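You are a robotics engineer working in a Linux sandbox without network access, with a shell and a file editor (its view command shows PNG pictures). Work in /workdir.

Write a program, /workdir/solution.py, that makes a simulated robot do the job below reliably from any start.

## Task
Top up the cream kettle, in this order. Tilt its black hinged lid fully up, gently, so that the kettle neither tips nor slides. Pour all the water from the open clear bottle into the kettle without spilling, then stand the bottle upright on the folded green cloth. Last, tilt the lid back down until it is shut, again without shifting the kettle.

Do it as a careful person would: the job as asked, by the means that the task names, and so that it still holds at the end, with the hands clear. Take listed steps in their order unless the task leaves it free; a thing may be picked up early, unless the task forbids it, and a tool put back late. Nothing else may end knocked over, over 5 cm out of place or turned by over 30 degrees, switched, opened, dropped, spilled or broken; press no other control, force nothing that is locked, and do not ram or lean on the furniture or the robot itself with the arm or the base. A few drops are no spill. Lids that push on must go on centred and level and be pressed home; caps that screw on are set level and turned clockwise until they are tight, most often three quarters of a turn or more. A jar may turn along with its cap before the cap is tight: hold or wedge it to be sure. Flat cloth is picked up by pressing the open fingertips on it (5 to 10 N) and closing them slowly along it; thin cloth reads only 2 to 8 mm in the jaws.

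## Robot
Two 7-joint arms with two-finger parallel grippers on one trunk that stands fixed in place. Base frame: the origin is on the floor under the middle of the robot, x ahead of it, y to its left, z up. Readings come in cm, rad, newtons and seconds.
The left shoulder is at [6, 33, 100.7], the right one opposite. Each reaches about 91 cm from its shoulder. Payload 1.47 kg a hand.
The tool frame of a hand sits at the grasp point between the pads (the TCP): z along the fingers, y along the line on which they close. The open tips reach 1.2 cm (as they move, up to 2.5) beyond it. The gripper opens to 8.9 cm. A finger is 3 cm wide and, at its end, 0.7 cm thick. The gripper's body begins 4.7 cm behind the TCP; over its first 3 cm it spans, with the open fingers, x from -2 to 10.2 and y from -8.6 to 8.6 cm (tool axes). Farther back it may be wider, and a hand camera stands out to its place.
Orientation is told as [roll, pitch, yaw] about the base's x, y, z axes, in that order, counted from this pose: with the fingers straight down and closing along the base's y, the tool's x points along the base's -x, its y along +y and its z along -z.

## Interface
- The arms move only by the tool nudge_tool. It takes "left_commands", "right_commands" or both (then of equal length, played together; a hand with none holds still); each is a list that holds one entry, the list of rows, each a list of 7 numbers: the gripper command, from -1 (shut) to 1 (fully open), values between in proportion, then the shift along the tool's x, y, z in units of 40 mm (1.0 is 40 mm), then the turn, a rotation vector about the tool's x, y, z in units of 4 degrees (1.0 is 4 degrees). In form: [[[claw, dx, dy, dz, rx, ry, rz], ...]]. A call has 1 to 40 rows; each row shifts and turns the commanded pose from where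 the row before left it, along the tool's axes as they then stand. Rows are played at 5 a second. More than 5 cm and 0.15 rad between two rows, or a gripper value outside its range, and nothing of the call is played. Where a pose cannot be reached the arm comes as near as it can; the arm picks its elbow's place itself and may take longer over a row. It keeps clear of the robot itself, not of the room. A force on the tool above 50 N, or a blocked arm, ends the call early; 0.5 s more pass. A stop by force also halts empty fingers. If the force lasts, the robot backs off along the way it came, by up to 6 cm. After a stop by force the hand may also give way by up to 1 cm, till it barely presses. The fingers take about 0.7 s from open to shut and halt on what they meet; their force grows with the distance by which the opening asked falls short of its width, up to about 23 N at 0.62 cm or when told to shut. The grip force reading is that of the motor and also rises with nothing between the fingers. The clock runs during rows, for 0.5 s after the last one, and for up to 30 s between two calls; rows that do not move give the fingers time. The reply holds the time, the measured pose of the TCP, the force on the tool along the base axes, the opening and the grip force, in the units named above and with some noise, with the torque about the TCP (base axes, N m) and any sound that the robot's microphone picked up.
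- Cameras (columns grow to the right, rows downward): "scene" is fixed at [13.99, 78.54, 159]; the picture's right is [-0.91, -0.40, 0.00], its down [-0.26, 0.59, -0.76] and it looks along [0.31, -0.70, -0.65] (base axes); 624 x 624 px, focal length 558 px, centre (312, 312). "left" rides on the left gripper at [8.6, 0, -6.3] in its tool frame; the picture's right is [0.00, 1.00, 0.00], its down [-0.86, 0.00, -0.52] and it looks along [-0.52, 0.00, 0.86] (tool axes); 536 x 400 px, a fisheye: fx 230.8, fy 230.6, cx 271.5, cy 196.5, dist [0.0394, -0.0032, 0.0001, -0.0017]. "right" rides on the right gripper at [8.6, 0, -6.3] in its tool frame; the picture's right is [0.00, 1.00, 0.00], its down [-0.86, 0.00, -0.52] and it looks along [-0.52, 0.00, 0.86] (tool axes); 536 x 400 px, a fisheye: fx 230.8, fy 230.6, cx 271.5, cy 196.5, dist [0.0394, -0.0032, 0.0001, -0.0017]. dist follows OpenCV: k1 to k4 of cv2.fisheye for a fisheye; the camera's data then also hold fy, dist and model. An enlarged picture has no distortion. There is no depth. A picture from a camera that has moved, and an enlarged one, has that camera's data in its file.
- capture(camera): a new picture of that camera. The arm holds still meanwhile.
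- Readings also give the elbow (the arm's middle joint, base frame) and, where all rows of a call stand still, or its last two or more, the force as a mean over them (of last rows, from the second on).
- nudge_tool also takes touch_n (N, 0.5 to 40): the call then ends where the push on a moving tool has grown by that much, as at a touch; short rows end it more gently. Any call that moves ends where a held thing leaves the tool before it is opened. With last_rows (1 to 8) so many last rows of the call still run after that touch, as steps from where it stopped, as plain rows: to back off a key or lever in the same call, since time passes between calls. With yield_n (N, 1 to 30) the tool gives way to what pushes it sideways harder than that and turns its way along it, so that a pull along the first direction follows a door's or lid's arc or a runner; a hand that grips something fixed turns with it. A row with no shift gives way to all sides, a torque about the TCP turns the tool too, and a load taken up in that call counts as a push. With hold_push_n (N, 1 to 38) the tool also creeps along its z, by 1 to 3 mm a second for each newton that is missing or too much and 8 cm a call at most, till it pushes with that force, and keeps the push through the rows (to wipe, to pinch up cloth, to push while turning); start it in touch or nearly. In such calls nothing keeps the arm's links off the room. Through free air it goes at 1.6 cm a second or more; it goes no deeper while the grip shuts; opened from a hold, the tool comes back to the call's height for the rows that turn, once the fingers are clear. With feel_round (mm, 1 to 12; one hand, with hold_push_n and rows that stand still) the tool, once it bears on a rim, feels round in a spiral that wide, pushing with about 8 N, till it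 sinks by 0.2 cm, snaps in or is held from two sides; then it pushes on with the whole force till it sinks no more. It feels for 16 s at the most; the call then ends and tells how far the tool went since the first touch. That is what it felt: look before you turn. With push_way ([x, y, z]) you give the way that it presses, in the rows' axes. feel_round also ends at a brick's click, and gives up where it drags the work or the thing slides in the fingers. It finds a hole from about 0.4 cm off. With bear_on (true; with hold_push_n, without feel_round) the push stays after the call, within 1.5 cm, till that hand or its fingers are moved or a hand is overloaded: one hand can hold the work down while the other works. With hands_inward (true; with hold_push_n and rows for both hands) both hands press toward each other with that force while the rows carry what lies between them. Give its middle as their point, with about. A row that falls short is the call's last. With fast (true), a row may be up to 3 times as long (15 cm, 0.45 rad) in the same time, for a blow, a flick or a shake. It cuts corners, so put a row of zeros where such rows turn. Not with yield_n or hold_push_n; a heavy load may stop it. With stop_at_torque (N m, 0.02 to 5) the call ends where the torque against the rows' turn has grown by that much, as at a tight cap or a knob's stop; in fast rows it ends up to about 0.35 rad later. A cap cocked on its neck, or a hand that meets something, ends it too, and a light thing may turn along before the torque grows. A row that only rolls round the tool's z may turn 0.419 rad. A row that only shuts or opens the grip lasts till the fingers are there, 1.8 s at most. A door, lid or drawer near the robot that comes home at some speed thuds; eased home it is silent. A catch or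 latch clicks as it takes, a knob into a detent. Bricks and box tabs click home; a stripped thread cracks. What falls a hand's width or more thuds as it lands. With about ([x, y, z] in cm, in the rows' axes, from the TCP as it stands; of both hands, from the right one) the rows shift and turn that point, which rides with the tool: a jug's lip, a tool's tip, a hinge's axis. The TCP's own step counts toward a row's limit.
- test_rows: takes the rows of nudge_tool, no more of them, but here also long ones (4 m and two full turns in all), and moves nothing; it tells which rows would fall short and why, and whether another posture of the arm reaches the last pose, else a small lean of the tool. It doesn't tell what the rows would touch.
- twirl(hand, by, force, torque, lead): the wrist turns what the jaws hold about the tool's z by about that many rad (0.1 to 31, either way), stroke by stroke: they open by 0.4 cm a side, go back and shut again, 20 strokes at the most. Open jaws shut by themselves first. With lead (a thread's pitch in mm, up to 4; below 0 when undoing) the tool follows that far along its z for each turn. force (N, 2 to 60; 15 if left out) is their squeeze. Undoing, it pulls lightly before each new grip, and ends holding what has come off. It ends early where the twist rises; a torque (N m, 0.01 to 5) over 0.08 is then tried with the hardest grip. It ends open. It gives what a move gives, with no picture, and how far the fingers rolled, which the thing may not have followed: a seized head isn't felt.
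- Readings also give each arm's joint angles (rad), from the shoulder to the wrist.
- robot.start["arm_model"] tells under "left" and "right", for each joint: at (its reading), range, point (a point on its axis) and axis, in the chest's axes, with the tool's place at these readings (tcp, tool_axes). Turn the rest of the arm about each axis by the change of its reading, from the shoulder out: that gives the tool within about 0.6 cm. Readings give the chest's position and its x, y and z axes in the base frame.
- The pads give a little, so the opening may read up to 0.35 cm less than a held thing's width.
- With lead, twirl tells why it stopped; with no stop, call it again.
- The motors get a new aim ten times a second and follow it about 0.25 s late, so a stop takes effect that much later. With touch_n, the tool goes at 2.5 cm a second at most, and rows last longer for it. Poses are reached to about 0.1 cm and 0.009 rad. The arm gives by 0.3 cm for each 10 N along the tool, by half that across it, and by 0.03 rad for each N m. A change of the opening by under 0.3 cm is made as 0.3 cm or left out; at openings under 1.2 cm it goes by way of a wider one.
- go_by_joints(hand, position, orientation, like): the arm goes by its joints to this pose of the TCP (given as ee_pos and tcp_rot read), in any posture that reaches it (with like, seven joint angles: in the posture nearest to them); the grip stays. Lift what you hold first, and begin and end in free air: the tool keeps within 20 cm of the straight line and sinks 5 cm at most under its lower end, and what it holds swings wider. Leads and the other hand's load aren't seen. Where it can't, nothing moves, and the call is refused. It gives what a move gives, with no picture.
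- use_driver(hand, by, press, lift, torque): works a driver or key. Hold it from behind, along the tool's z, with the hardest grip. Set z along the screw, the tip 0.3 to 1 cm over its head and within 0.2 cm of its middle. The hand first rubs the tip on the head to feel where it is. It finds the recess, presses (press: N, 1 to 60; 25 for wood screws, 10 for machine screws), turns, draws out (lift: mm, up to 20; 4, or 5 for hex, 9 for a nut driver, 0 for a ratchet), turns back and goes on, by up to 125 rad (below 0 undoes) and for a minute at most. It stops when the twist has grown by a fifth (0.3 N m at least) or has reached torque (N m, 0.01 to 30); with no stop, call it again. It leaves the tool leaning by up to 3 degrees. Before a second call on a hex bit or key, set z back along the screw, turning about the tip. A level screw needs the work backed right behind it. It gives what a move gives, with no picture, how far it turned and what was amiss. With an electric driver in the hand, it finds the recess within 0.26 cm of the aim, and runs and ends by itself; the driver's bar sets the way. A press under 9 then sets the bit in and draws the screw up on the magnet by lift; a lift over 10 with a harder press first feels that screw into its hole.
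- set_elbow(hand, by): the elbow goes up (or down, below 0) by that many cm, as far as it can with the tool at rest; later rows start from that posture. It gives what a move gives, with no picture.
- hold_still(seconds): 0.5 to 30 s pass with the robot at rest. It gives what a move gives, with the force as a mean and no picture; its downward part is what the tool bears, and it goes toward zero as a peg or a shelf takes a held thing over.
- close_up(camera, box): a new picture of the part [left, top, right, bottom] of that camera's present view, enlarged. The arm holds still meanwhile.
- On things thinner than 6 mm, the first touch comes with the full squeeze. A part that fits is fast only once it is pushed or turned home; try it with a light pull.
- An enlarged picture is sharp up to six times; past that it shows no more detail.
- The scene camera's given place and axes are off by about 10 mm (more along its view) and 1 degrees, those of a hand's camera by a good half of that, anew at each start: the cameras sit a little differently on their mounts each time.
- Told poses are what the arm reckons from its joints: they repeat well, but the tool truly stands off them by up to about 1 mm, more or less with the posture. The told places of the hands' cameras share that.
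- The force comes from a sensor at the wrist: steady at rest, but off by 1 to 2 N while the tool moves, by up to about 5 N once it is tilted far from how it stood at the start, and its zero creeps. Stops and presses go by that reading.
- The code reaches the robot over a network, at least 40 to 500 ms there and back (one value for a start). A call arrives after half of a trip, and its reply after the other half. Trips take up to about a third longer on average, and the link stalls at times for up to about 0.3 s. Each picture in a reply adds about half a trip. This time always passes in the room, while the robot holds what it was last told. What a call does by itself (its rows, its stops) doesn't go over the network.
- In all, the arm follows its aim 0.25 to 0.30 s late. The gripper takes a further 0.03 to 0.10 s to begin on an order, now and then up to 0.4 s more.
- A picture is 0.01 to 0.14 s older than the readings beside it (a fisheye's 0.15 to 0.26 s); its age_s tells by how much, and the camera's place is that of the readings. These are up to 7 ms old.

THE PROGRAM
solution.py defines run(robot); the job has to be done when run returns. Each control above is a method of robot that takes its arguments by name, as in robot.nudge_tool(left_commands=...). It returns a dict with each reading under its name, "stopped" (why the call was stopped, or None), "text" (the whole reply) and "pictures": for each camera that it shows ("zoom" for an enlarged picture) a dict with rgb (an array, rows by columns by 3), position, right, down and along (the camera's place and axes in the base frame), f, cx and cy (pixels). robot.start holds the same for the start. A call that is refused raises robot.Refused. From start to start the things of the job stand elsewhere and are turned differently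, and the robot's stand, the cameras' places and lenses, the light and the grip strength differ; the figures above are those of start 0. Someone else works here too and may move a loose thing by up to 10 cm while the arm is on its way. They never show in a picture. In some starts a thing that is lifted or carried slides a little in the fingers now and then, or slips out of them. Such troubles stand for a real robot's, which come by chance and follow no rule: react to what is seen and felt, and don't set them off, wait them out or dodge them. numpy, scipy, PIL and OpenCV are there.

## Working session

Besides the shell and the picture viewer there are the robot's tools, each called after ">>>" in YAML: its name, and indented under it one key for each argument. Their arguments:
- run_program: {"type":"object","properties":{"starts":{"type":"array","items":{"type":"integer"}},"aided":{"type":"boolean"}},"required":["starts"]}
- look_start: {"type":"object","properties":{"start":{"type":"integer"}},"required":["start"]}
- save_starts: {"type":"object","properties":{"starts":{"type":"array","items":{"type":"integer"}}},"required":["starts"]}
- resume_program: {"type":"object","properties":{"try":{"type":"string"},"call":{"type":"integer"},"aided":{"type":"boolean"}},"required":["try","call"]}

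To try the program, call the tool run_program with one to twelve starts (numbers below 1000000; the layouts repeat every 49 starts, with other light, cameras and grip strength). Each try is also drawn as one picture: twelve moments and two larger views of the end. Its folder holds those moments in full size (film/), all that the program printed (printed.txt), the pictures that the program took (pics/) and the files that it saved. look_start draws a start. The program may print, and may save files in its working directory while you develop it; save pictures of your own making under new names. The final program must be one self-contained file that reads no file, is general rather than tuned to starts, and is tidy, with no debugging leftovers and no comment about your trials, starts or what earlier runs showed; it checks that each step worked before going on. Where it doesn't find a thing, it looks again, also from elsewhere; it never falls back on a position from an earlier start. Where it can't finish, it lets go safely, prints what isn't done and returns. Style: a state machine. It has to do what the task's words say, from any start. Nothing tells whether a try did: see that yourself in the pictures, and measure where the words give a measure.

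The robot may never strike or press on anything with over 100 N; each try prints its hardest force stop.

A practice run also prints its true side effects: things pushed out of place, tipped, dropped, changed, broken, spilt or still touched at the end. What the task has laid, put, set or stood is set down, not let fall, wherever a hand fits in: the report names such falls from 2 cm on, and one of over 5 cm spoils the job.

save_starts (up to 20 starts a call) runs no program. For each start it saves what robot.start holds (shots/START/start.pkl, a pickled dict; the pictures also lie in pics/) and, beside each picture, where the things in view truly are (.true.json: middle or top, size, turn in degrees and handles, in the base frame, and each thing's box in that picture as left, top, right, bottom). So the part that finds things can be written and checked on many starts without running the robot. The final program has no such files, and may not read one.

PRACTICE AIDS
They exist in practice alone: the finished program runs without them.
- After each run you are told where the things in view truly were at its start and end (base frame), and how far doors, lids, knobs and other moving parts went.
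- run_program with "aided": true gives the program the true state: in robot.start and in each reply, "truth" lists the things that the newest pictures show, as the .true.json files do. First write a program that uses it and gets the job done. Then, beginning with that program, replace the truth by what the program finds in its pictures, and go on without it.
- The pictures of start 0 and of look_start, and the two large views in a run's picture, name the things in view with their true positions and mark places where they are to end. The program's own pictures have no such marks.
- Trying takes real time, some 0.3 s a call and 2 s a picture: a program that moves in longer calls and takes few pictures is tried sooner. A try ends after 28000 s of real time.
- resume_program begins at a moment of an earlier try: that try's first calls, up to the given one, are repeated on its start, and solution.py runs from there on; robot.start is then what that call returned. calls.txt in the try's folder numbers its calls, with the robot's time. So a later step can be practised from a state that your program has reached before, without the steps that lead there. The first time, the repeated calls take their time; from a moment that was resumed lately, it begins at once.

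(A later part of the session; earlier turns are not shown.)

```bash
cd /workdir && cat parts/b_plans.py parts/c_body.py
```

```text
# ------------------------------------------------------------------------------------------------
# Planning: a way is a dict of the free choices in a move, with the postures that belong to them
# ------------------------------------------------------------------------------------------------

class Ways:
    """Many ways to do one thing, rehearsed side by side; each is scored by its tightest moment."""

    def __init__(self, arm, values):
        self.arm, self.values = arm, values

    def __getitem__(self, name):
        return self.values[name]

    def __setitem__(self, name, value):
        self.values[name] = value

    def keep(self, which):
        self.values = {name: value[which] for name, value in self.values.items()}

    def begin(self, goals):
        self["q"], miss = self.arm.solve(self["first"], goals, 14)
        self["first"], self["score"] = self["q"], np.ones(len(miss))
        self.keep(miss < 0.1)

    def follow(self, goals, scene, opening, **situation):
        """Goes through the goals, each a stack with one pose for each way, and drops the hopeless ways."""
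        for goal in goals if len(self["q"]) else []:
            before = self.arm.tool_pose(self["q"])
            stride = norm(place_of(goal) - place_of(before)) / 25 + norm(turn_vector(rot_of(inverse(before) @ goal)))
            q, miss = self.arm.solve(self["q"], goal, 4)
            haste = np.abs(q - self["q"]).max(-1) / (stride + 0.03)
            self["q"] = q
            self["score"] = np.minimum.reduce([self["score"], 1.2 - 10 * miss, (5.0 - haste) / 2.5,
                                               slack(self.arm, q, scene, opening, **situation)])
        self.keep(self["score"] > -1.5)


def search(arm, spans, rehearse, rng, count, rounds, near=None):
    """Breeds ways whose values lie within spans and gives the best, or None.

    rehearse(ways) begins and follows them and gives the liking for each; near is a posture to stay close to."""
    ways = Ways(arm, {name: rng.uniform(*span, count) for name, span in spans.items()})
    ways["first"] = arm.seeds(count, rng)
    if near is not None:
        ways["first"][::2] = near + rng.normal(0, 0.3, ways["first"][::2].shape)
    for age in range(rounds):
        if age:
            ways.keep(np.repeat(np.arange(len(ways["q"])), 8))
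            change = 0.1 * 0.75 ** age * (np.arange(len(ways["q"])) % 8 > 0)
            for name, (low, high) in spans.items():
                ways[name] = np.clip(ways[name] + rng.normal(0, change * min(high - low, 2.5)), low, high)
            ways["first"] = ways["first"] + rng.normal(0, 2.5, ways["first"].shape) * change[:, None]
        liking = rehearse(ways)
        strain = norm(ways["first"][:, 2:] - NATURAL[2:]) if near is None else 2 * norm(ways["first"] - near)
        ways["merit"] = ways["score"] + liking - 0.05 * strain
        ways.keep(np.argsort(-ways["merit"] - 10 * (ways["score"] >= 0))[:30])
        if not len(ways["q"]):
            return None
    return dict({name: value[0] for name, value in ways.values.items()}, hand=arm.hand) if ways["score"][0] >= 0 else None


def best_of(ways, enough=0.75):
    """The first way that is comfortable enough, else the best of them all, else None."""
    best = None
    for way in filter(None, ways):
        if way["score"] >= enough and (best is None or way["merit"] > best["merit"]):
            return way
        best = max(way, best or way, key=lambda w: w["merit"])
    return best


def hovering(arm, tool):
    """The pose above this one, a little nearer to the shoulder, at which the hand is up in the airway."""
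    balls = hand_balls(JAW_SPAN)
    low = (carried(tool[..., None, :, :], balls[:, :3])[..., 2] - balls[:, 3]).min(-1)
    rise = np.maximum(AIRWAY + 2.5 - low, 1.0)
    return shifted(tool, rise[..., None] * (UP - 0.15 * heading(bearing(place_of(tool) - arm.shoulder))))


def plan_posture(arm, goal, scene, rng, near=None):
    """A way whose first posture has the empty hand at goal, up in the airway."""
    def rehearse(ways):
        ways.begin(goal)
        ways.follow([goal], scene, JAW_SPAN, floor=AIRWAY)
        return 0.0

    return search(arm, {}, rehearse, rng, 150, 2, near)


def righted(tool, held):
    """The tool's nearest pose at which the held bottle is upright."""
    axis = (tool @ held)[..., :3, 2]
    return pose(turn(unit(np.cross(axis, UP)), np.arccos(np.clip(axis[..., 2], -1, 1))) @ rot_of(tool), place_of(tool))


def plan_route(arm, start, goal, scene, rng, held=None):
    """Postures that lead through the airway from start to goal, with a held bottle kept upright; or None."""
    def ease_of(q):
        return slack(arm, q, scene, JAW_SPAN, held=held, floor=AIRWAY if held is None else AIRWAY - 6.0)

    ends = [min(0.0, ease_of(q)) - 0.1 for q in (start, goal)]
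    allowed = np.interp(np.arange(1, 25), [0, 5, 19, 24], [ends[0], 0.0, 0.0, ends[1]])[:, None]
    farthest = max(60.0, *(place_of(arm.tool_pose(q))[0] + 3.0 for q in (start, goal)))
    steps = np.linspace(0, 1, 9)[1:, None, None]
    for count, spread in ((1, 0.0), (60, 0.15), (150, 0.3), (300, 0.6), (400, 1.0)):
        stray = (rng.normal([0, -0.6, 0, 0, 0, 0, 0], 1, (count, 7)) + rng.normal(0, 0.5, (2, count, 7))) * spread
        vias = np.clip(start + (goal - start) * np.array([1 / 3, 2 / 3])[:, None, None] + stray, arm.low, arm.high)
        stops = [np.tile(start, (count, 1)), *vias, np.tile(goal, (count, 1))]
        path = np.concatenate([a + (b - a) * steps for a, b in zip(stops, stops[1:])])
        miss = np.zeros(path.shape[:2])
        if held is not None:
            path[:-1], miss[:-1] = arm.solve(path[:-1], righted(arm.tool_pose(path[:-1]), held), 6)
        hops = norm(np.diff(path, axis=0, prepend=stops[0][None]))
        ease = (ease_of(path) - allowed).min(0)
        usable = (ease >= 0) & (miss.max(0) < 1) & (hops.max(0) < 0.5)
        usable &= place_of(arm.tool_pose(path))[..., 0].max(0) <= farthest
        if usable.any():
            return path[:, np.argmax(np.where(usable, np.minimum(ease, 0.5) - 0.2 * hops.sum(0), -np.inf))]
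    return None


# ------------------------------------------------------------------------------------------------
# Planning the lid's swing
# ------------------------------------------------------------------------------------------------

KNOB_JAWS = 5.0
KNOB_APPROACH = 6.0


def knob_pose(kettle, angle, way, back=0.0):
    """The tool's pose when the pads pinch the knob with their corners, which keeps them clear of the lid.

    The way's spin turns the line of the pads away from the hinge's direction and its lean tilts the fingers
    about that line. Its slip is how far the knob turns between the pads while the lid swings."""
    lean = way["lean"] + way["slip"] * angle / LID_OPEN
    rot = turn(UP, way["spin"]) @ TOOL_DOWN @ turn([0.0, 1.0, 0.0], lean)
    corner = np.clip(2 * way["lean"] + way["slip"], -0.6, 0.6)
    knob_in_tool = np.multiply.outer(corner, [-1.0, 0.0, 0.0]) + [0.0, 0.0, 1.65 + back]
    return kettle @ lid_swing(angle) @ pose(rot, KNOB - rotated(rot, knob_in_tool))


def plan_lid(arm, scene, rng, slip):
    """A way to carry the knob between the shut and the open lid, with so much slip at the most."""
    def rehearse(ways):
        def at(angle, back=0.0):
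            return knob_pose(scene.kettle, angle, ways, back)

        def leave(angle, name):
            ways["on knob"] = ways["q"]
            ways.follow([at(angle, KNOB_APPROACH / 2)], scene, KNOB_JAWS, lid=angle, at_knob=True)
            off = at(angle, KNOB_APPROACH)
            ways.follow([off] + between(off, hovering(arm, off), 2), scene, KNOB_JAWS, lid=angle)
            ways[name], ways["q"] = ways["q"], ways["on knob"]

        ways.begin(at(LID_OPEN))
        ways.keep((ways["lean"] > -1.2) & (ways["lean"] + ways["slip"] > -1.2) & (ways["lean"] + ways["slip"] < 1.66))
        ways.follow([at(LID_OPEN)], scene, KNOB_JAWS, lid=LID_OPEN, at_knob=True)
        leave(LID_OPEN, "open")
        for angle in np.linspace(LID_OPEN, 0, 8)[1:]:
            ways.follow([at(angle)], scene, 2 * KNOB_RADIUS, lid=angle, at_knob=True)
        leave(0.0, "shut")
        return -0.3 * np.abs(ways["slip"]) - 0.15 * np.abs(ways["lean"] - 0.4) - 0.05 * np.abs(np.sin(ways["spin"]))

    return search(arm, {"spin": (-3.5, 3.5), "lean": (-1.2, 1.45), "slip": (-slip, slip)}, rehearse, rng, 2000, 4)


# ------------------------------------------------------------------------------------------------
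# Planning with the bottle
# ------------------------------------------------------------------------------------------------

GRIP_JAWS = 6.4
BOTTLE_APPROACH = 9.0
CARRYING_HEIGHT = BENCH + 28.0
# How far the fingers point down (degrees) and how high up they take the bottle, the most liked first.
GRIPS = ((15.0, 9.3), (20.0, 7.5), (5.0, 8.5), (3.0, 7.3), (10.0, 6.5), (25.0, 6.0))
FULL_TILT = np.radians(120.0)
# Tilt in degrees; how far the lip stands short of the kettle's axis; how high it stands over the hinge.
POUR_CURVE = np.array([(0, 11.0, 29.5), (20, 6.5, 22.0), (35, 4.0, 17.0), (45, 3.0, 13.5), (60, 2.5, 9.0), (75, 2.2, 6.0),
                       (90, 1.8, 4.2), (110, 1.2, 3.6), (130, 0.6, 3.6)])


def bottle_grip(pitch, height):
    """The tool's pose in the bottle's frame: fingers along x and pitched down, the camera on top."""
    level = np.array([[0.0, 0.0, 1.0], [0.0, -1.0, 0.0], [1.0, 0.0, 0.0]])
    return pose(turn([0.0, 1.0, 0.0], np.radians(pitch)) @ level, [-0.6, 0.0, height])


def upright(foot, way, back=0.0):
    """The frame of a bottle that stands at foot, or so far back from it toward the hand."""
    return pose(turn(UP, way["facing"]), foot - back * heading(way["facing"]))


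def aloft(foot, way):
    return upright(np.append(foot[:2], CARRYING_HEIGHT), way)


def pouring(kettle, way, tilt):
    """The bottle's frame at this tilt, with its lip on the curve that leads over the kettle's opening.

    The way's veer is the angle between the fingers and the tilt; a wary way keeps the lip farther from the lid."""
    short, high = (np.interp(np.degrees(tilt), POUR_CURVE[:, 0], POUR_CURVE[:, i]) for i in (1, 2))
    toward, wary = heading(way["facing"] + way["veer"]), np.asarray(way["wary"])[..., None]
    tip = turn(np.cross(UP, toward), tilt)
    lip = place_of(kettle) - (short + wary) * toward + (high + 3.0 * wary) * UP - (0.5 + wary) * kettle[:3, 0]
    return pose(tip @ turn(UP, way["facing"]), lip - rotated(tip, BOTTLE_HEIGHT * UP + MOUTH_RADIUS * toward))


def facings(arm, place, spread):
    middle = bearing(place - arm.shoulder)
    return middle - spread, middle + spread


def plan_stand(arm, foot, grip, scene, rng, near=None):
    """A way to stand the held bottle on foot and leave it there; backward, it is a way to take it."""
    def rehearse(ways):
        ways.begin(aloft(foot, ways) @ grip)
        frames = [aloft(foot, ways)] + between(aloft(foot, ways), upright(foot, ways), 4)
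        ways.follow([frame @ grip for frame in frames], replace(scene, bottle=None), GRIP_JAWS, held=inverse(grip))
        ways.follow([upright(foot, ways, back) @ grip for back in (0.0, 4.5)], replace(scene, bottle=None), JAW_SPAN)
        off = upright(foot, ways, BOTTLE_APPROACH) @ grip
        ways.follow([off] + between(off, hovering(arm, off), 4), replace(scene, bottle=foot), JAW_SPAN)
        ways["hover"] = ways["q"]
        return -0.15 * ways["facing"] ** 2

    return search(arm, {"facing": facings(arm, foot, 1.5)}, rehearse, rng, 400, 3, near)


def plan_pour(arm, grip, scene, rng, veers=(-2.0, 2.0), near=None):
    """A way to empty the held bottle into the open kettle."""
    scene = replace(scene, bottle=None)

    def rehearse(ways):
        ways.begin(pouring(scene.kettle, ways, FULL_TILT) @ grip)
        for tilt in np.linspace(FULL_TILT, 0, 11):
            ways.follow([pouring(scene.kettle, ways, tilt) @ grip], scene, GRIP_JAWS, held=inverse(grip))
        ways["ready"] = ways["q"]
        return -0.15 * np.abs(np.abs(ways["veer"]) - np.pi / 2) - 0.15 * ways["wary"]

    spans = {"facing": facings(arm, place_of(scene.kettle), 2.0), "veer": veers, "wary": (0.0, 1.0)}
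    way = search(arm, spans, rehearse, rng, 1200, 5, near)
    return way and dict(way, kettle=scene.kettle, grip=grip)


def plan_take_and_pour(arm, grip, veers, scene, rng):
    """A way to take the bottle that leads on to a way to pour; its "pour" is that one."""
    pour = plan_pour(arm, grip, scene, rng, veers)
    take = pour and plan_stand(arm, scene.bottle, grip, scene, rng, near=pour["ready"])
    if not take or plan_route(arm, take["first"], pour["ready"], replace(scene, bottle=None), rng, inverse(grip)) is None:
        return None
    score = min(take["score"], pour["score"])
    return dict(take, grip=grip, pour=pour, score=score, merit=pour["merit"] - pour["score"] + score)


def plan_shift(arm, grip, scene, rng):
    """A way to take the bottle that leads on to standing it on the cloth."""
    stand = plan_stand(arm, scene.cloth, grip, scene, rng)
    take = stand and plan_stand(arm, scene.bottle, grip, scene, rng, near=stand["first"])
    if not take or plan_route(arm, take["first"], stand["first"], replace(scene, bottle=None), rng, inverse(grip)) is None:
        return None
    return dict(take, grip=grip, score=min(take["score"], stand["score"]), merit=min(take["merit"], stand["merit"]))


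# ------------------------------------------------------------------------------------------------
# Moving and feeling
# ------------------------------------------------------------------------------------------------

class Trouble(Exception):
    """A step has not gone as it should."""


def other(hand):
    return HANDS[1 - HANDS.index(hand)]


def paced(start, goals, stride, swing):
    """Evenly timed poses from start through the goals, with a soft start and a soft end."""
    corners = [start, *goals]
    efforts = [max(norm(place_of(b) - place_of(a)) / stride, norm(turn_vector(rot_of(inverse(a) @ b))) / swing, 1e-6)
               for a, b in zip(corners, corners[1:])]
    marks = np.concatenate([[0.0], np.cumsum(efforts)])
    count = int(np.ceil(marks[-1])) + (3 if marks[-1] > 1 else 0)
    speeds = np.minimum(np.minimum(np.arange(1, count + 1), np.arange(count, 0, -1)), 4.0)
    out = []
    for at in np.interp(np.cumsum(speeds) / speeds.sum() * marks[-1], marks, np.arange(len(marks))):
        leg = min(int(at), len(goals) - 1)
        out.append(blend(corners[leg], corners[leg + 1], at - leg))
    return out


class Body:
    """The two arms, moved by poses instead of rows."""

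    def __init__(self, robot):
        self.robot = robot
        self.readings = dict(robot.start)
        self.arms = {hand: Arm(hand, robot.start) for hand in HANDS}
        self.claws = dict.fromkeys(HANDS, 1.0)
        self.shunned = dict.fromkeys(HANDS, ())

    def read(self, hand, name):
        return np.array(self.readings[f"{hand}_{name}"], float)

    def joints(self, hand):
        return self.read(hand, "joint angles")

    def opening(self, hand):
        return float(self.read(hand, "opening"))

    def tool(self, hand):
        return pose(Rotation.from_euler("xyz", self.read(hand, "tcp_rot")).as_matrix() @ TOOL_DOWN,
                    self.read(hand, "ee_pos"))

    def balls(self, hand):
        limb, palm, _ = self.arms[hand].balls(self.joints(hand), self.opening(hand))
        return np.concatenate([limb[0], palm[0]]), np.concatenate([limb[1], palm[1]])

    def note(self, reply):
        """Keeps the reply's readings; tells whether the call ran to its end."""
        self.readings.update(reply)
        return not reply["stopped"]

    def rest(self, seconds):
        self.note(self.robot.hold_still(seconds=seconds))

    def force(self, hand, seconds=1.5):
        """The mean force on the resting tool."""
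        self.rest(seconds)
        return self.read(hand, "mean force")

    def play(self, hand, start, poses, **options):
        """Plays one row for each pose; tells whether nothing stopped them. A call that breaks off is taken up again."""
        breaks = 0
        while poses:
            steps = [inverse(a) @ b for a, b in zip([start, *poses], poses[:ROWS_IN_A_CALL])]
            rows = [[self.claws[hand], *(place_of(step) / 4.0).tolist(), *(np.degrees(turn_vector(rot_of(step))) / 4.0).tolist()]
                    for step in steps]
            try:
                if not self.note(self.robot.nudge_tool(**{f"{hand}_commands": [rows]}, **options)):
                    return False
                start, poses = poses[len(rows) - 1], poses[len(rows):]
            except self.robot.Refused as refusal:
                breaks += 1
                self.rest(1.0)
                if breaks > 2:
                    raise Trouble(f"the {hand} hand's move was refused: {refusal}") from refusal
                start = self.tool(hand)
                poses = poses[int(np.argmin([distance(start, p) for p in poses[:len(rows)]])):]
        return True

    def glide(self, hand, goals, stride=2.5, swing=0.09, **options):
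        """Goes through the goals on straight lines, so many cm and rad in a row."""
        start = self.tool(hand)
        if not self.play(hand, start, paced(start, goals, stride, swing), **options):
            raise Trouble(f"the {hand} hand was stopped: {self.readings['stopped']}")
        if distance(self.tool(hand), goals[-1]) > 1.0:
            raise Trouble(f"the {hand} hand fell short of its aim")

    def jaws(self, hand, opening, rows=1):
        """Sets the jaws, in so many rows; gives the opening they come to."""
        claws = np.linspace(self.claws[hand], 2 * opening / JAW_SPAN - 1, rows + 1)[1:].tolist()
        self.claws[hand] = claws[-1]
        self.note(self.robot.nudge_tool(**{f"{hand}_commands": [[[claw] + [0.0] * 6 for claw in claws + claws[-1:]]]}))
        return self.opening(hand)

    def hop(self, hand, q):
        """Goes by the joints to a posture; tells whether the robot took the order."""
        tool = self.arms[hand].tool_pose(q)
        angles = Rotation.from_matrix(rot_of(tool) @ TOOL_DOWN).as_euler("xyz")
        try:
            reply = self.robot.go_by_joints(hand=hand, position=place_of(tool).tolist(), orientation=angles.tolist(),
                                            like=q.tolist())
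        except self.robot.Refused:
            self.rest(0.5)
            return False
        if not self.note(reply):
            raise Trouble(f"the {hand} arm was stopped: {reply['stopped']}")
        if np.abs(self.joints(hand) - q).max() > 0.9:
            self.shunned[hand] += (q,)
            raise Trouble(f"the {hand} arm has taken another posture than it was to")
        return True

    def follow_route(self, hand, route):
        """Goes along the postures in hops so short that the robot has no other way to choose."""
        at, stride = -1, 0.45
        while at < len(route) - 1:
            ahead = at + 1
            while ahead + 1 < len(route) and np.abs(route[ahead + 1] - self.joints(hand)).max() < stride:
                ahead += 1
            if self.hop(hand, route[ahead]):
                at = ahead
            elif ahead > at + 1:
                stride /= 2
            else:
                self.glide(hand, [self.arms[hand].tool_pose(route[ahead])])
                at = ahead


GIVE = 0.014


class ForceZero:
    """The force sensor's zero, which shifts as the tool tilts: a weight that isn't there, and an offset in the tool."""

    def __init__(self, body, hand):
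        self.body, self.hand, self.samples = body, hand, []

    def terms(self):
        return np.hstack([np.eye(3), rot_of(self.body.tool(self.hand))])

    def sample(self):
        """Notes the force on the free tool."""
        self.samples.append((self.body.force(self.hand), self.terms()))

    def push(self):
        """The force that something put on the tool at the end of the last call."""
        forces, terms = (np.concatenate(part) for part in zip(*self.samples))
        zero = np.linalg.solve(terms.T @ terms + np.diag([0.3, 0.3, 0.003, 0.01, 0.01, 0.003]), terms.T @ forces)
        return self.body.read(self.hand, "contact_force") - self.terms() @ zero
```

```bash
cd /workdir && cat parts/d_views.py parts/e_mounts.py parts/f_kettle.py
```

```text
# ------------------------------------------------------------------------------------------------
# Pictures
# ------------------------------------------------------------------------------------------------

CAMERAS = ("left", "right", "scene")
FISHEYE_REACH = 1.1


def level_grid(near, far, step, height):
    """Points at one height over the whole width of the bench."""
    return np.stack(np.broadcast_arrays(np.arange(near, far, step)[:, None], np.arange(-70.0, 70.0, step), height), -1)


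def best_places(scores, grid, count, apart):
    """The grid's points with the highest scores, no two of them near each other."""
    places, scores = [], scores.copy()
    for _ in range(count):
        places.append(grid[np.unravel_index(scores.argmax(), scores.shape)])
        scores[norm(grid - places[-1]) < apart] = -np.inf
    return places


def camera_pose(picture):
    axes = np.column_stack([picture["right"], picture["down"], picture["along"]])
    return pose(Rotation.from_matrix(axes).as_matrix(), picture["position"])


@dataclass
class View:
    """One picture with its camera. The camera sits on a carrier; its mount's error is a pose in the carrier's frame."""
    camera: str
    picture: dict
    carrier: np.ndarray
    arms: tuple
    error: np.ndarray = field(default_factory=pose)

    @property
    def pose(self):
        return self.carrier @ self.error @ inverse(self.carrier) @ camera_pose(self.picture)

    @property
    def eye(self):
        return place_of(self.pose)

    @cached_property
    def smooth(self):
        return cv2.GaussianBlur(self.picture["rgb"].astype(np.float32), (0, 0), 0.8)

    def project(self, points):
        p, lens = carried(inverse(self.pose), points), self.picture
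        radius = np.maximum(norm(p[..., :2]), 1e-9)
        angle = np.arctan2(radius, p[..., 2])
        if "dist" in lens:
            bent = np.minimum(angle, 1.5) * np.polyval([*lens["dist"][::-1], 1.0], np.minimum(angle, 1.5) ** 2)
        else:
            bent = np.tan(np.minimum(angle, 1.5))
        return p[..., :2] * (bent / radius)[..., None] * [lens["f"], lens.get("fy", lens["f"])] + [lens["cx"], lens["cy"]]

    def sample(self, image, points):
        """The values of an image of this view at the points, and which of the points it covers."""
        spots, (height, width) = self.project(points), image.shape[:2]
        covered = np.all((spots > 1) & (spots < [width - 2, height - 2]), -1)
        if "dist" in self.picture:
            covered &= norm(spots - [self.picture["cx"], self.picture["cy"]]) < FISHEYE_REACH * self.picture["f"]
        grid = np.clip(spots, -9, 2000).astype(np.float32).reshape(-1, spots.shape[-2], 2)
        values = cv2.remap(image, grid, None, cv2.INTER_LINEAR, borderMode=cv2.BORDER_REPLICATE)
        return values.reshape(covered.shape + image.shape[2:]), covered

    def hidden(self, points):
        """Which of the points lie behind the robot's arms."""
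        middles, sights = self.arms[0] - self.eye, points - self.eye
        along = unit(sights) @ middles.T
        near = (along > 2.0) & (along < norm(sights)[..., None])
        return (near & (np.sum(middles ** 2, -1) - along ** 2 < self.arms[1] ** 2)).any(-1)


class Cameras:
    """Takes pictures and knows how each camera truly sits on its mount."""

    def __init__(self, body):
        self.body = body
        self.lenses = body.robot.start["pictures"]
        self.errors = dict.fromkeys(CAMERAS, pose())
        self.mounts = {camera: inverse(self.carrier(camera)) @ camera_pose(self.lenses[camera]) for camera in CAMERAS}

    def carrier(self, camera):
        return self.body.tool(camera) if camera in HANDS else camera_pose(self.lenses[camera])

    def view(self, camera, picture):
        arms = tuple(np.concatenate(part) for part in zip(*(self.body.balls(hand) for hand in HANDS)))
        return View(camera, picture, self.carrier(camera), arms, self.errors[camera])

    def wide(self, camera):
        return self.view(camera, self.body.robot.capture(camera=camera)["pictures"][camera])

    def close(self, camera, middle, radius):
        """A picture that a ball of this radius fills, or None where the camera doesn't face it."""
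        placed, lens = self.carrier(camera) @ self.mounts[camera], self.lenses[camera]
        now = dict(lens, position=place_of(placed), right=placed[:3, 0], down=placed[:3, 1], along=placed[:3, 2])
        spot, size = self.view(camera, now).project(middle), np.array(lens["rgb"].shape[1::-1])
        if np.any(spot < 0) or np.any(spot > size):
            return None
        half = max(lens["f"] * np.arctan2(radius, norm(middle - place_of(placed))), size[0] / 12)
        if half > 150:
            return self.wide(camera)
        spot = np.clip(spot, half, size - half)
        box = [int(edge) for edge in (*(spot - half), *(spot + half))]
        return self.view(camera, self.body.robot.close_up(camera=camera, box=box)["pictures"]["zoom"])

    def all_close(self, middle, radius):
        return [view for view in (self.close(camera, middle, radius) for camera in CAMERAS) if view]

    def aimed(self, hand, eye, target, roll=0.0):
        """The tool's pose at which its camera looks from eye at target."""
        along = unit(target - eye)
        right = unit(np.cross(along, UP + [0.3, 0.0, 0.0]))
        return pose(np.column_stack([right, np.cross(along, right), along]) @ turn(UP, roll), eye) @ inverse(self.mounts[hand])


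# ------------------------------------------------------------------------------------------------
# How the cameras sit on their mounts: the stains on the bench must lie alike in all pictures
# ------------------------------------------------------------------------------------------------

MAP_STEP = 0.25
BENCH_MAP = level_grid(42.0, 112.0, MAP_STEP, BENCH)
PATCH = 36
# The usual error of a mount: its shift in cm, then its turn in rad.
MOUNT_DOUBT = np.repeat([[0.45, 0.008], [0.45, 0.008], [1.0, 0.015]], 3, axis=1)


def bench_grain(view):
    """The bench's grain as seen from straight above; not a number off the picture and on white things lying there."""
    colours, covered = view.sample(view.picture["rgb"].astype(np.float32), BENCH_MAP)
    light = np.log(colours.mean(-1) + 10)
    fine, coarse = (cv2.GaussianBlur(light, (0, 0), width) for width in (1.0, 5.0))
    green = cv2.GaussianBlur(np.log((colours[..., 1] + 5) / (colours[..., 0] + 5)), (0, 0), 5.0)
    if covered.any():
        covered &= (coarse < np.median(coarse[covered]) + 0.33) | (green > np.median(green[covered]) - 0.02)
    return np.where(covered, np.tanh((fine - coarse) / 0.08), np.nan).astype(np.float32)


def peak(values):
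    """Where between its neighbours the middle one of three values peaks."""
    return 0.5 * (values[0] - values[2]) / min(values[0] - 2 * values[1] + values[2], -1e-9)


def matches(grain_a, grain_b, reach):
    """Places on the bench as the first picture has them, and as the second has them."""
    found = []
    for i, j in product(*(range(reach, size - PATCH - reach, 24) for size in grain_a.shape)):
        patch = grain_a[i:i + PATCH, j:j + PATCH]
        window = grain_b[i - reach:i + PATCH + reach, j - reach:j + PATCH + reach]
        if np.isnan(patch.sum() + window.sum()):
            continue
        likeness = cv2.matchTemplate(window, patch, cv2.TM_CCOEFF_NORMED)
        a, b = np.unravel_index(likeness.argmax(), likeness.shape)
        if likeness[a, b] > 0.6 and 0 < min(a, b) and max(a, b) < 2 * reach:
            shift = [a - reach + peak(likeness[a - 1:a + 2, b]), b - reach + peak(likeness[a, b - 1:b + 2]), 0.0]
            place = BENCH_MAP[i + PATCH // 2, j + PATCH // 2]
            found.append((place, place + MAP_STEP * np.array(shift)))
    return np.reshape(found, (-1, 2, 3))


def mount_errors(views):
    """The error of each camera's mount, and how many places on the bench then agree in its pictures."""
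    def errors_of(x):
        parts = x.reshape(3, 6) * MOUNT_DOUBT
        return {camera: pose(turn_by(part[3:]), part[:3]) for camera, part in zip(CAMERAS, parts)}

    def placed(x):
        errors = errors_of(x)
        return [replace(view, error=errors[view.camera]) for view in views]

    def misfits(x):
        poses = np.array([view.pose for view in placed(x)])[pairs]
        sights = rotated(rot_of(poses), rays)
        ranges = (BENCH - poses[..., 2, 3]) / sights[..., 2]
        places = place_of(poses) + ranges[..., None] * sights
        return (places[:, 0] - places[:, 1])[:, :2] / (0.0008 * norm(ranges / sights[..., 2]))[:, None]

    x = np.zeros(18)
    for reach, scales in ((18, (8.0, 3.0, 1.5)), (6, (1.5, 1.0)), (3, (1.0,))):
        now = placed(x)
        grains, poses = [bench_grain(view) for view in now], np.array([view.pose for view in now])
        found = {pair: matches(grains[pair[0]], grains[pair[1]], reach) for pair in combinations(range(len(views)), 2)}
        pairs = np.repeat(list(found), [len(places) for places in found.values()], axis=0)
        rays = unit(carried(inverse(poses[pairs]), np.concatenate(list(found.values()))))
        for scale in scales:
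            x = least_squares(lambda x: np.append(misfits(x), x), x, loss="cauchy", f_scale=scale, max_nfev=12).x
    agreeing = Counter(views[i].camera for i in pairs[norm(misfits(x)) < 2.0].ravel())
    return errors_of(x), agreeing


# ------------------------------------------------------------------------------------------------
# Finding the kettle: first by its light body and dark top, then by fitting its outline to the edges
# ------------------------------------------------------------------------------------------------

# In the kettle's frame. The body: height and radius. The lid: height, radius and chord. The handle's middle line: x and z.
BODY_SHAPE = np.array([(-18.32, 7.85), (-17.0, 7.83), (-15.0, 7.64), (-12.0, 7.31), (-8.0, 6.86), (-4.0, 6.38), (-0.6, 5.95)])
LID_SHAPE = np.array([(-0.72, 5.3, -3.75), (-0.06, 5.92, -4.15), (0.08, 5.92, -4.15), (0.37, 5.3, -3.9), (0.73, 3.0, -3.0),
                      (0.86, 0.5, -0.5)])
HANDLE_LINE = np.array([(7.3, -2.1), (8.6, -2.0), (9.96, -2.0), (11.17, -2.58), (12.02, -3.68), (12.24, -5.2), (12.39, -8.0),
                        (12.55, -11.0), (12.61, -13.4), (12.03, -14.6), (10.96, -15.43), (9.76, -15.8), (8.7, -16.1)])
HANDLE_RADIUS = 1.11
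BODY, BAND, HANDLE, LID = range(4)
CIRCLE = heading(np.linspace(0, 2 * np.pi, 72, endpoint=False))


def threaded(line, step):
    """Evenly spaced points along a line, and the line's direction at them."""
    marks = np.append(0.0, np.cumsum(norm(np.diff(line, axis=0))))
    at = np.arange(step / 2, marks[-1], step)
    before, points, after = (np.column_stack([np.interp(at + by, marks, axis) for axis in line.T]) for by in (-0.2, 0, 0.2))
    return points, unit(after - before)


def rim_of(corners, eye):
    """Points round a convex solid as the eye sees it, and their outward directions."""
    ahead = unit(corners.mean(0) - eye)
    across = unit(np.cross(ahead, [0.3, 0.5, 0.8]))
    flat = (corners - eye) @ np.column_stack([across, np.cross(ahead, across)]) / ((corners - eye) @ ahead)[:, None]
    hull = cv2.convexHull((1000 * flat).astype(np.float32), returnPoints=False).ravel()
    points, along = threaded(corners[np.append(hull, hull[0])], 0.45)
    return points, unit(np.cross(along, points - eye))


def kettle_outline(eye, lid):
    """The edges that an eye sees, in the kettle's frame: their points, outward directions and parts."""
    wall, wall_out = rim_of((CIRCLE[:, None] * BODY_SHAPE[:, 1:] + BODY_SHAPE[:, :1] * UP).reshape(-1, 3), eye)
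    plain = (wall[:, 2] > -17.0) & (wall[:, 2] < np.where(wall[:, 0] < -3.0, -5.0, -1.2))
    band = CIRCLE * BODY_SHAPE[0, 1] + BODY_SHAPE[0, 0] * UP
    band_out = unit(np.cross(np.cross(UP, CIRCLE), eye - band))
    facing = np.sum(CIRCLE * unit(eye - band), -1) > 0.3
    line = np.insert(HANDLE_LINE, 1, 0.0, axis=1)
    core, along = threaded(line, 0.5)
    side = unit(np.cross(along, core - eye))
    plate = CIRCLE[:, None] * LID_SHAPE[:, 1:2] + LID_SHAPE[:, :1] * UP
    plate[..., 0] = np.maximum(plate[..., 0], LID_SHAPE[:, 2])
    pieces = [(BODY, wall[plain], wall_out[plain]), (BAND, band[facing], band_out[facing]),
              (HANDLE, core + HANDLE_RADIUS * side, side), (HANDLE, core - HANDLE_RADIUS * side, -side),
              (LID, *rim_of(carried(lid_swing(lid), plate.reshape(-1, 3)), eye))]
    parts = np.concatenate([np.full(len(points), part) for part, points, _ in pieces])
    points, outward = (np.concatenate([piece[i] for piece in pieces]) for i in (1, 2))

    sights = unit(eye - points)
    path = points[:, None] + sights[:, None] * np.arange(0.8, 22.0, 0.8)[:, None]
    in_body = norm(path[..., :2]) < np.interp(path[..., 2], *BODY_SHAPE.T, right=0.0) - 0.15
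    at_lid = carried(inverse(lid_swing(lid)), path)
    in_lid = (norm(at_lid[..., :2]) < LID_RADIUS + 0.3) & (np.abs(at_lid[..., 2]) < 0.8) & (parts != LID)[:, None]
    in_handle = (norm(path[:, ::2, None] - core[::2]) < HANDLE_RADIUS + np.where(parts == HANDLE, -0.2, 0.5)[:, None, None]).any(-1)
    over_mouth = norm((points - sights * (points[:, 2:] + 0.4) / sights[:, 2:])[:, :2]) < 5.8
    seen = ~(in_body.any(-1) | in_lid.any(-1) | in_handle.any(-1) | over_mouth & (parts == LID))
    return points[seen], outward[seen], parts[seen]


class Edges:
    """The edges that a picture shows near the kettle's outline: across each point of it, their offsets and strengths."""

    def __init__(self, view, kettle, lid, reach):
        eye = carried(inverse(kettle), view.eye)
        points, outward, parts = kettle_outline(eye, lid)
        step = 0.03
        blur = int(np.ceil(max(0.08, 1.5 * norm(eye) / view.picture["f"]) / step))
        count = int(reach / step)
        across = np.arange(-count - blur, count + blur + 1) * step
        along = unit(np.cross(outward, points - eye)) * np.array([-0.15, 0.0, 0.15])[:, None, None]
        probes = (points + along)[:, :, None] + outward[:, None] * across[:, None]
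        colours, covered = view.sample(view.smooth, carried(kettle, probes))
        seen = covered.all((0, 2)) & ~view.hidden(carried(kettle, points))
        colours = colours.mean(0)
        inner, outer = colours[:, :-2 * blur], colours[:, 2 * blur:]
        rise = (outer - inner).mean(-1)
        change = np.select([(parts == BODY)[:, None], (parts == BAND)[:, None]], [norm(outer - inner) / 1.7, -rise], rise)
        contrast = np.maximum(change, 0) / ((outer + inner).mean(-1) + 30.0)
        peaks = change == ndimage.maximum_filter1d(change, 2 * blur + 1, axis=1)
        self.offsets = across[blur:-blur]
        self.strengths = (peaks * np.tanh(contrast / 0.09) ** 2)[seen]
        self.points, self.outward, self.parts = points[seen], outward[seen], parts[seen]
        self.doubt = 0.08 + 0.001 * norm(eye)
        hinged = np.cross(self.points - HINGE, self.outward)[:, 1] * (self.parts == LID)
        self.levers = np.column_stack([self.outward, np.cross(self.points, self.outward), hinged])


def fit_kettle(views, kettle, lid, reach, shut=False):
    """Moves the kettle and its lid until the outline lies on edges; also gives the share of each part that does.

    Each view may see all of it shifted a little, as far as its camera's place is in doubt."""
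    count, drifts = len(views), np.zeros(3 * len(views))
    for widths in (np.geomspace(reach / 2, 0.25, 8), np.geomspace(0.3, 0.12, 6), np.geomspace(0.12, 0.08, 5)):
        edges = [Edges(view, kettle, lid, 2.5 * widths[0] + 0.4) for view in views]
        strengths, parts = (np.concatenate([getattr(e, name) for e in edges]) for name in ("strengths", "parts"))
        levers = np.vstack([np.hstack([e.levers, np.kron(np.eye(count)[i], e.outward)]) for i, e in enumerate(edges)])
        # The kettle stands about level, on the bench or with its edge on something thin.
        foot = BENCH + 6.0 * norm(kettle[2, :2]) - carried(kettle, -HINGE_HEIGHT * UP)[2]
        wished = np.concatenate([[0, 0, foot, -kettle[2, 1], kettle[2, 0], 0, 0], np.zeros(3 * count)])
        doubts = np.concatenate([[2, 2, 0.08, 0.007, 0.007, 0.2, 1e-4 if shut else 0.2], np.repeat([e.doubt for e in edges], 3)])
        offsets, change = edges[0].offsets, np.append(np.zeros(7), drifts)
        for width in widths:
            shares = strengths * np.exp(-0.5 * ((offsets - (levers @ change)[:, None]) / width) ** 2)
            found = shares.sum(1)
            weights, aims = found / (found + 0.2) / (0.1 + 2 * width) ** 2, shares @ offsets / (found + 1e-9)
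            change = np.linalg.solve(levers.T * weights @ levers + np.diag(doubts ** -2.0),
                                     levers.T @ (weights * aims) + wished / doubts ** 2)
        kettle, lid, drifts = kettle @ pose(turn_by(change[3:6]), change[:3]), lid + change[6], change[7:]
    agreement = [np.sum(found[parts == part] > 0.2) / max(np.sum(parts == part), 15) for part in (BODY, BAND, HANDLE, LID)]
    return kettle, lid, np.array(agreement)


def kettle_places(views):
    """The places at which the views most agree on an even, light body between a dark top and a dark foot."""
    grid = level_grid(BENCH_FRONT, 96.0, 1.0, BENCH + HINGE_HEIGHT)
    places, front, scores = grid.reshape(-1, 3), np.linspace(-1.1, 1.1, 7), 0.0
    for view in views:
        light, toward = np.log(view.smooth + 10), bearing(view.eye - places)

        def shades(angles, shape):
            around = heading(toward[:, None] + angles)[:, :, None] * shape[:, 1:] + shape[:, :1] * UP
            return view.sample(light, places[:, None] + around.reshape(len(places), -1, 3))

        wall, covered = shades(front, BODY_SHAPE[2:6])
        top, _ = shades(np.arange(8) * np.pi / 4, np.array([(0.0, 2.0), (0.0, 4.5)]))
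        foot, _ = shades(front, BODY_SHAPE[:1] - [0.8, 0.0])
        beside, _ = shades([-np.pi / 2, np.pi / 2], BODY_SHAPE[2:6] + [0.0, 1.3])
        cream, black = (np.median(part, 1)[:, None] for part in (wall, top))
        signs = [np.tanh((wall - black)[..., 0] / 0.4), np.tanh((cream - top)[..., 0] / 0.4), np.tanh((cream - foot)[..., 0] / 0.3),
                 np.exp(-(norm(wall - cream) / 0.3) ** 2), np.tanh(norm(beside - cream) / 0.25)]
        scores += np.prod([np.maximum(sign.mean(1), 0) for sign in signs], 0) * covered.all(1) * ~view.hidden(places - 5 * UP)
    return best_places(scores.reshape(grid.shape[:2]), grid, 3, 6.0)


def darkness(views, kettle, lid, part):
    """How well a dark part stands out where this pose puts its outline."""
    total = 0.0
    for view in views:
        points, outward, parts = kettle_outline(carried(inverse(kettle), view.eye), lid)
        if np.any(parts == part):
            probes = (points + outward * np.array([-0.8, -0.4, 0.7])[:, None, None])[:, parts == part]
            colours, covered = view.sample(view.smooth, carried(kettle, probes))
            light, seen = np.log(colours.mean(-1) + 10), covered.all(0) & ~view.hidden(carried(kettle, probes[1]))
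            total += np.sum(seen * (np.tanh((light[2] - light[:2].max(0)) / 0.3) - 0.3))
    return total


def search_kettle(views, place):
    """The kettle's pose, its lid's angle and their agreement with the views, from a rough place."""
    place = place_of(fit_kettle(views, pose(place=place), 0.0, 2.5, shut=True)[0])
    turned = [pose(turn(UP, yaw), place) for yaw in np.radians(np.arange(0, 360, 6))]
    scores = np.array([[darkness(views, kettle, 0.0, HANDLE), darkness(views, kettle, LID_OPEN, LID)] for kettle in turned])
    fits = []
    for kettle in (turned[i] for i in {scores[:, 0].argmax(), scores.sum(1).argmax()}):
        darkest = max(np.linspace(0, LID_OPEN, 9), key=lambda angle: darkness(views, kettle, angle, LID))
        fits += [fit_kettle(views, *fit_kettle(views, kettle, lid, 1.5)[:2], 0.8) for lid in {0.0, darkest, LID_OPEN}]
    return max(fits, key=lambda fit: fit[2].sum())
```

```bash
cd /workdir && cat aided.py summ.py show.py data.py tr2.py; ls runs | tail -50
```

```text
"""Development harness: logging robot and logging eyes (the program itself never sees the truth)."""
import pickle, numpy as np, cv2, traceback
import sol
from sol import *
from dev import true_scene
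D=np.degrees; OUT=[]; JOB=[]
def say(*a):
    if not OUT: OUT.append(open('trace.txt','w'))
    print(*a,file=OUT[0],flush=True)
class Log:
    def __init__(s,robot): s.r=robot; s.start=robot.start; s.Refused=robot.Refused; s.log=[]; s.truth={}; s.note(robot.start); s.looks=[]
    def note(s,rep):
        now={t['name']:t for t in rep.get('truth',[])}
        for n,t in now.items():
            if n in s.truth and n in('kettle','folded cleaning cloth','water bottle') and norm(np.array(t['centre'])-s.truth[n]['centre'])>0.45 and not (n=='water bottle' and JOB and JOB[0].hold): say('   [truth]',JOB[0].body.readings['time_s'],n,'moved',s.truth[n]['centre'],'->',t['centre'],t.get('tilt'))
        s.truth.update(now)
    def __getattr__(s,n):
        f=getattr(s.r,n)
        def g(**k):
            try: rep=f(**k)
            except s.Refused as e: say('   [refused]',n,str(e)[:100]); raise
            s.note(rep); s.log.append((n,k,{a:b for a,b in rep.items() if a not in('pictures',)})); return rep
        return g
    def save(s): pickle.dump(s.log,open('log.pkl','wb')); pickle.dump(s.looks,open('looks.pkl','wb'))
def pack(v): return dict(camera=v.camera,carrier=v.carrier,arms=v.arms,error=v.error,picture=dict(v.picture,rgb=cv2.imencode('.png',np.ascontiguousarray(v.picture['rgb']))[1]))
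def unpack(d): return View(d['camera'],dict(d['picture'],rgb=cv2.imdecode(d['picture']['rgb'],1)),d['carrier'],d['arms'],d['error'])
TAKEN=[]
class LogCameras(Cameras):
    def wide(s,c): v=super().wide(c); TAKEN.append(v); return v
    def close(s,*a):
        v=super().close(*a)
        if v and not (TAKEN and TAKEN[-1] is v): TAKEN.append(v)
        return v
def logged(name):
    def g(s,*a,**k):
        TAKEN.clear(); r=s.cameras.body.robot; res=None; msg=''
        try:
            res=getattr(Eyes,name)(s,*a,**k); return res
        except Trouble as t: msg='TROUBLE '+str(t); raise
        finally:
            r.looks.append(dict(kind=name,views=[pack(v) for v in (a[0] if name=='calibrate' else TAKEN)],truth=dict(r.truth),time=JOB[0].body.readings['time_s'],args=None if name=='calibrate' else a,result=res))
            if name=='calibrate': pickle.dump(s.cameras.errors,open('mounts.pkl','wb'))
            try: msg+=errors(name,res,a,r.truth) if r.truth and res is not None else ''
            except KeyError as e: msg+=f'no truth {e}'
            say('    eye',len(r.looks)-1,name,msg)
    return g
def errors(name,res,a,T):
    sc=true_scene(T); t=T['water bottle']; sc.bottle[2]=t['foot_top_z'][0]; out=[]
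    if name=='grip':
        b=a[0]@inverse(res); return f"{fmt(rotated(rot_of(b).T,carried(b,BOTTLE_HEIGHT/2*UP)-t['centre']))} tilt {D(np.arccos(min(1,b[2,2]))):.0f}/{t['tilt']} grip {fmt(place_of(res))}"
    if name in('everything','kettle'): out.append(f"K{fmt(carried(res.kettle@lid_swing(res.lid),KNOB)-T['kettle lid']['handles'][0])} yaw{D(turn_vector(rot_of(inverse(sc.kettle)@res.kettle)))[2]:.1f} lid{D(res.lid):.1f}/{T['kettle lid']['now']}")
    if name in('everything','bottle') and res.bottle is not None: out.append('B'+fmt(res.bottle-sc.bottle))
    if name in('everything','cloth'): out.append('C'+fmt(res.cloth-sc.cloth))
    return ' '.join(out)
LogEyes=type('LogEyes',(Eyes,),{n:logged(n) for n in('calibrate','everything','kettle','bottle','cloth','grip')})
def fmt(x):
    if isinstance(x,dict): return '{'+' '.join(f'{k}:{fmt(v)}' for k,v in x.items() if k in('hand','score','spin','lean','slip','facing','veer','wary','pour'))+'}'
    if isinstance(x,str) or x is None: return str(x)
    return np.array2string(np.round(x,2),suppress_small=True)
def trace(*a):
    t=JOB[0].body.robot.truth; extra=''
    if a[0]=='route' and np.abs(a[2]-a[3]).max()<0.15: return
    if a[0]=='swing' and t: extra=f"lid {t['kettle lid']['now']} {t['kettle']['centre']} {t['kettle']['yaw']} {t['kettle']['tilt']}"
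    say('   ',*map(fmt,a),extra)
def both(*a):
    say(*a)
    if a[0].startswith(('  ','Could','The')): print(*a)
def run(robot):
    robot=Log(robot); sol.trace=trace; sol.print=both; sol.Eyes=LogEyes; sol.Cameras=LogCameras
    try:
        JOB.append(Job(robot)); JOB[0].run()
    finally: robot.save()
import sys,glob,re,numpy as np
for f in sorted(glob.glob(f'/workdir/runs/{sys.argv[1]}_*/trace.txt')):
    T=open(f).read().split('\n'); print('==',f.split('/')[-2])
    num=lambda s:[float(x) for x in re.findall(r'-?\d+\.?\d*(?:e-?\d+)?',s)]
    sw=[num(l) for l in T if l.strip().startswith('swing')]
    if sw: print('  swing n',len(sw),'max push',max(round(np.linalg.norm(s[1:4]),1) for s in sw),'max given',max(round(np.linalg.norm(s[5:8]),2) for s in sw),'tilt',max(s[-1] for s in sw) if len(sw[0])>8 else '')
    K=[num(l[l.index('K['):])[:3] for l in T if 'kettle K[' in l]; B=[num(l[l.index('B['):])[:3] for l in T if 'bottle B[' in l]; G=[num(l[l.index('grip')+4:]) for l in T if ' grip [' in l]
    if K and B and G: print('  K',np.abs(K).max(0),'B',np.abs(B).max(0),'G',np.abs(G)[:,:3].max(0),'tilt',max(abs(g[3]-g[4]) for g in G),'slid',np.ptp(np.array(G)[:,5:8],axis=0).round(1))
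    for l in T:
        if re.match(r'  \S',l) or any(k in l for k in('[truth]','[refused]',' route ',' way {','down [')): print(l[:170])
from aided import *; from mont import mont; import sys,glob
def looks(n): 
    n=str(n); L=pickle.load(open((glob.glob(f'/workdir/runs/{int(n):03d}_*/looks.pkl')[0] if n.isdigit() else f'/workdir/runs/{n}/looks.pkl'),'rb'))
    for l in L: l['views']=[unpack(v) for v in l['views']]
    return L
if __name__=='__main__':
    L=looks(sys.argv[1]); print([(i,l['kind'][:4]) for i,l in enumerate(L)])
    V=[(i,v) for i in map(int,sys.argv[3:]) for v in L[i]['views']]
    mont([v.picture['rgb'][...,::-1] for i,v in V],'view/a.png',int(3/float(sys.argv[2])),float(sys.argv[2]),[f'{i} {v.camera}' for i,v in V])
from show import *
import os
RUNS=[os.path.basename(os.path.dirname(f)) for f in sorted(glob.glob('/workdir/runs/*/mounts.pkl'))]
def cal(d):
    L=looks(d); E=pickle.load(open(f'/workdir/runs/{d}/mounts.pkl','rb'))
    for l in L:
        for v in l['views']: v.error=E[v.camera]
        l['scene']=sc=true_scene(l['truth']); sc.lid=np.radians(l['truth']['kettle lid']['now']); sc.bottle[2]=l['truth']['water bottle']['foot_top_z'][0]
    return L
from data import *
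import sol
rng=np.random.default_rng(0); np.set_printoptions(suppress=True,precision=2,linewidth=200)
class C:
    def all_close(s,*a): return s.views
for d in RUNS:
    L=cal(d); grip=None; last=None
    for i,l in enumerate(L):
        t=l['truth']['water bottle']
        if l['kind']=='bottle': grip=None
        if l['kind']=='held' and 'grip' in l:
            c=C(); c.views=l['views']
            tool=l['frame']@l['grip']
            if grip is None: grip=l['grip']
            grip=Eyes(c).grip(tool,grip); b=tool@inverse(grip); b0=l['frame']
            print(d[4:],i,'was',rotated(rot_of(b0).T,carried(b0,BOTTLE_HEIGHT/2*UP)-t['centre']),'now',rotated(rot_of(b0).T,carried(b,BOTTLE_HEIGHT/2*UP)-t['centre']),'tilt',round(D(np.arccos(min(1,b0[2,2]))),1),round(D(np.arccos(min(1,b[2,2]))),1),t['tilt'])
007_start28
008_start28
009_start28
010_start28
011_start28
012_start28
013_start28
014_start28
015_start28
016_start28
017_start28
018_start28
019_start28
020_start28
021_start28
022_start9
023_start0
023_start1
023_start28
023_start9
024_start1
024_start2
024_start21
024_start22
024_start3
024_start4
024_start40
024_start6
025_start0
026_start10
026_start11
026_start12
026_start13
026_start14
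026_start5
026_start7
026_start8
027_start11
028_start15
028_start16
028_start17
028_start18
028_start19
028_start20
028_start23
028_start24
028_start25
028_start26
028_start27
028_start29
```

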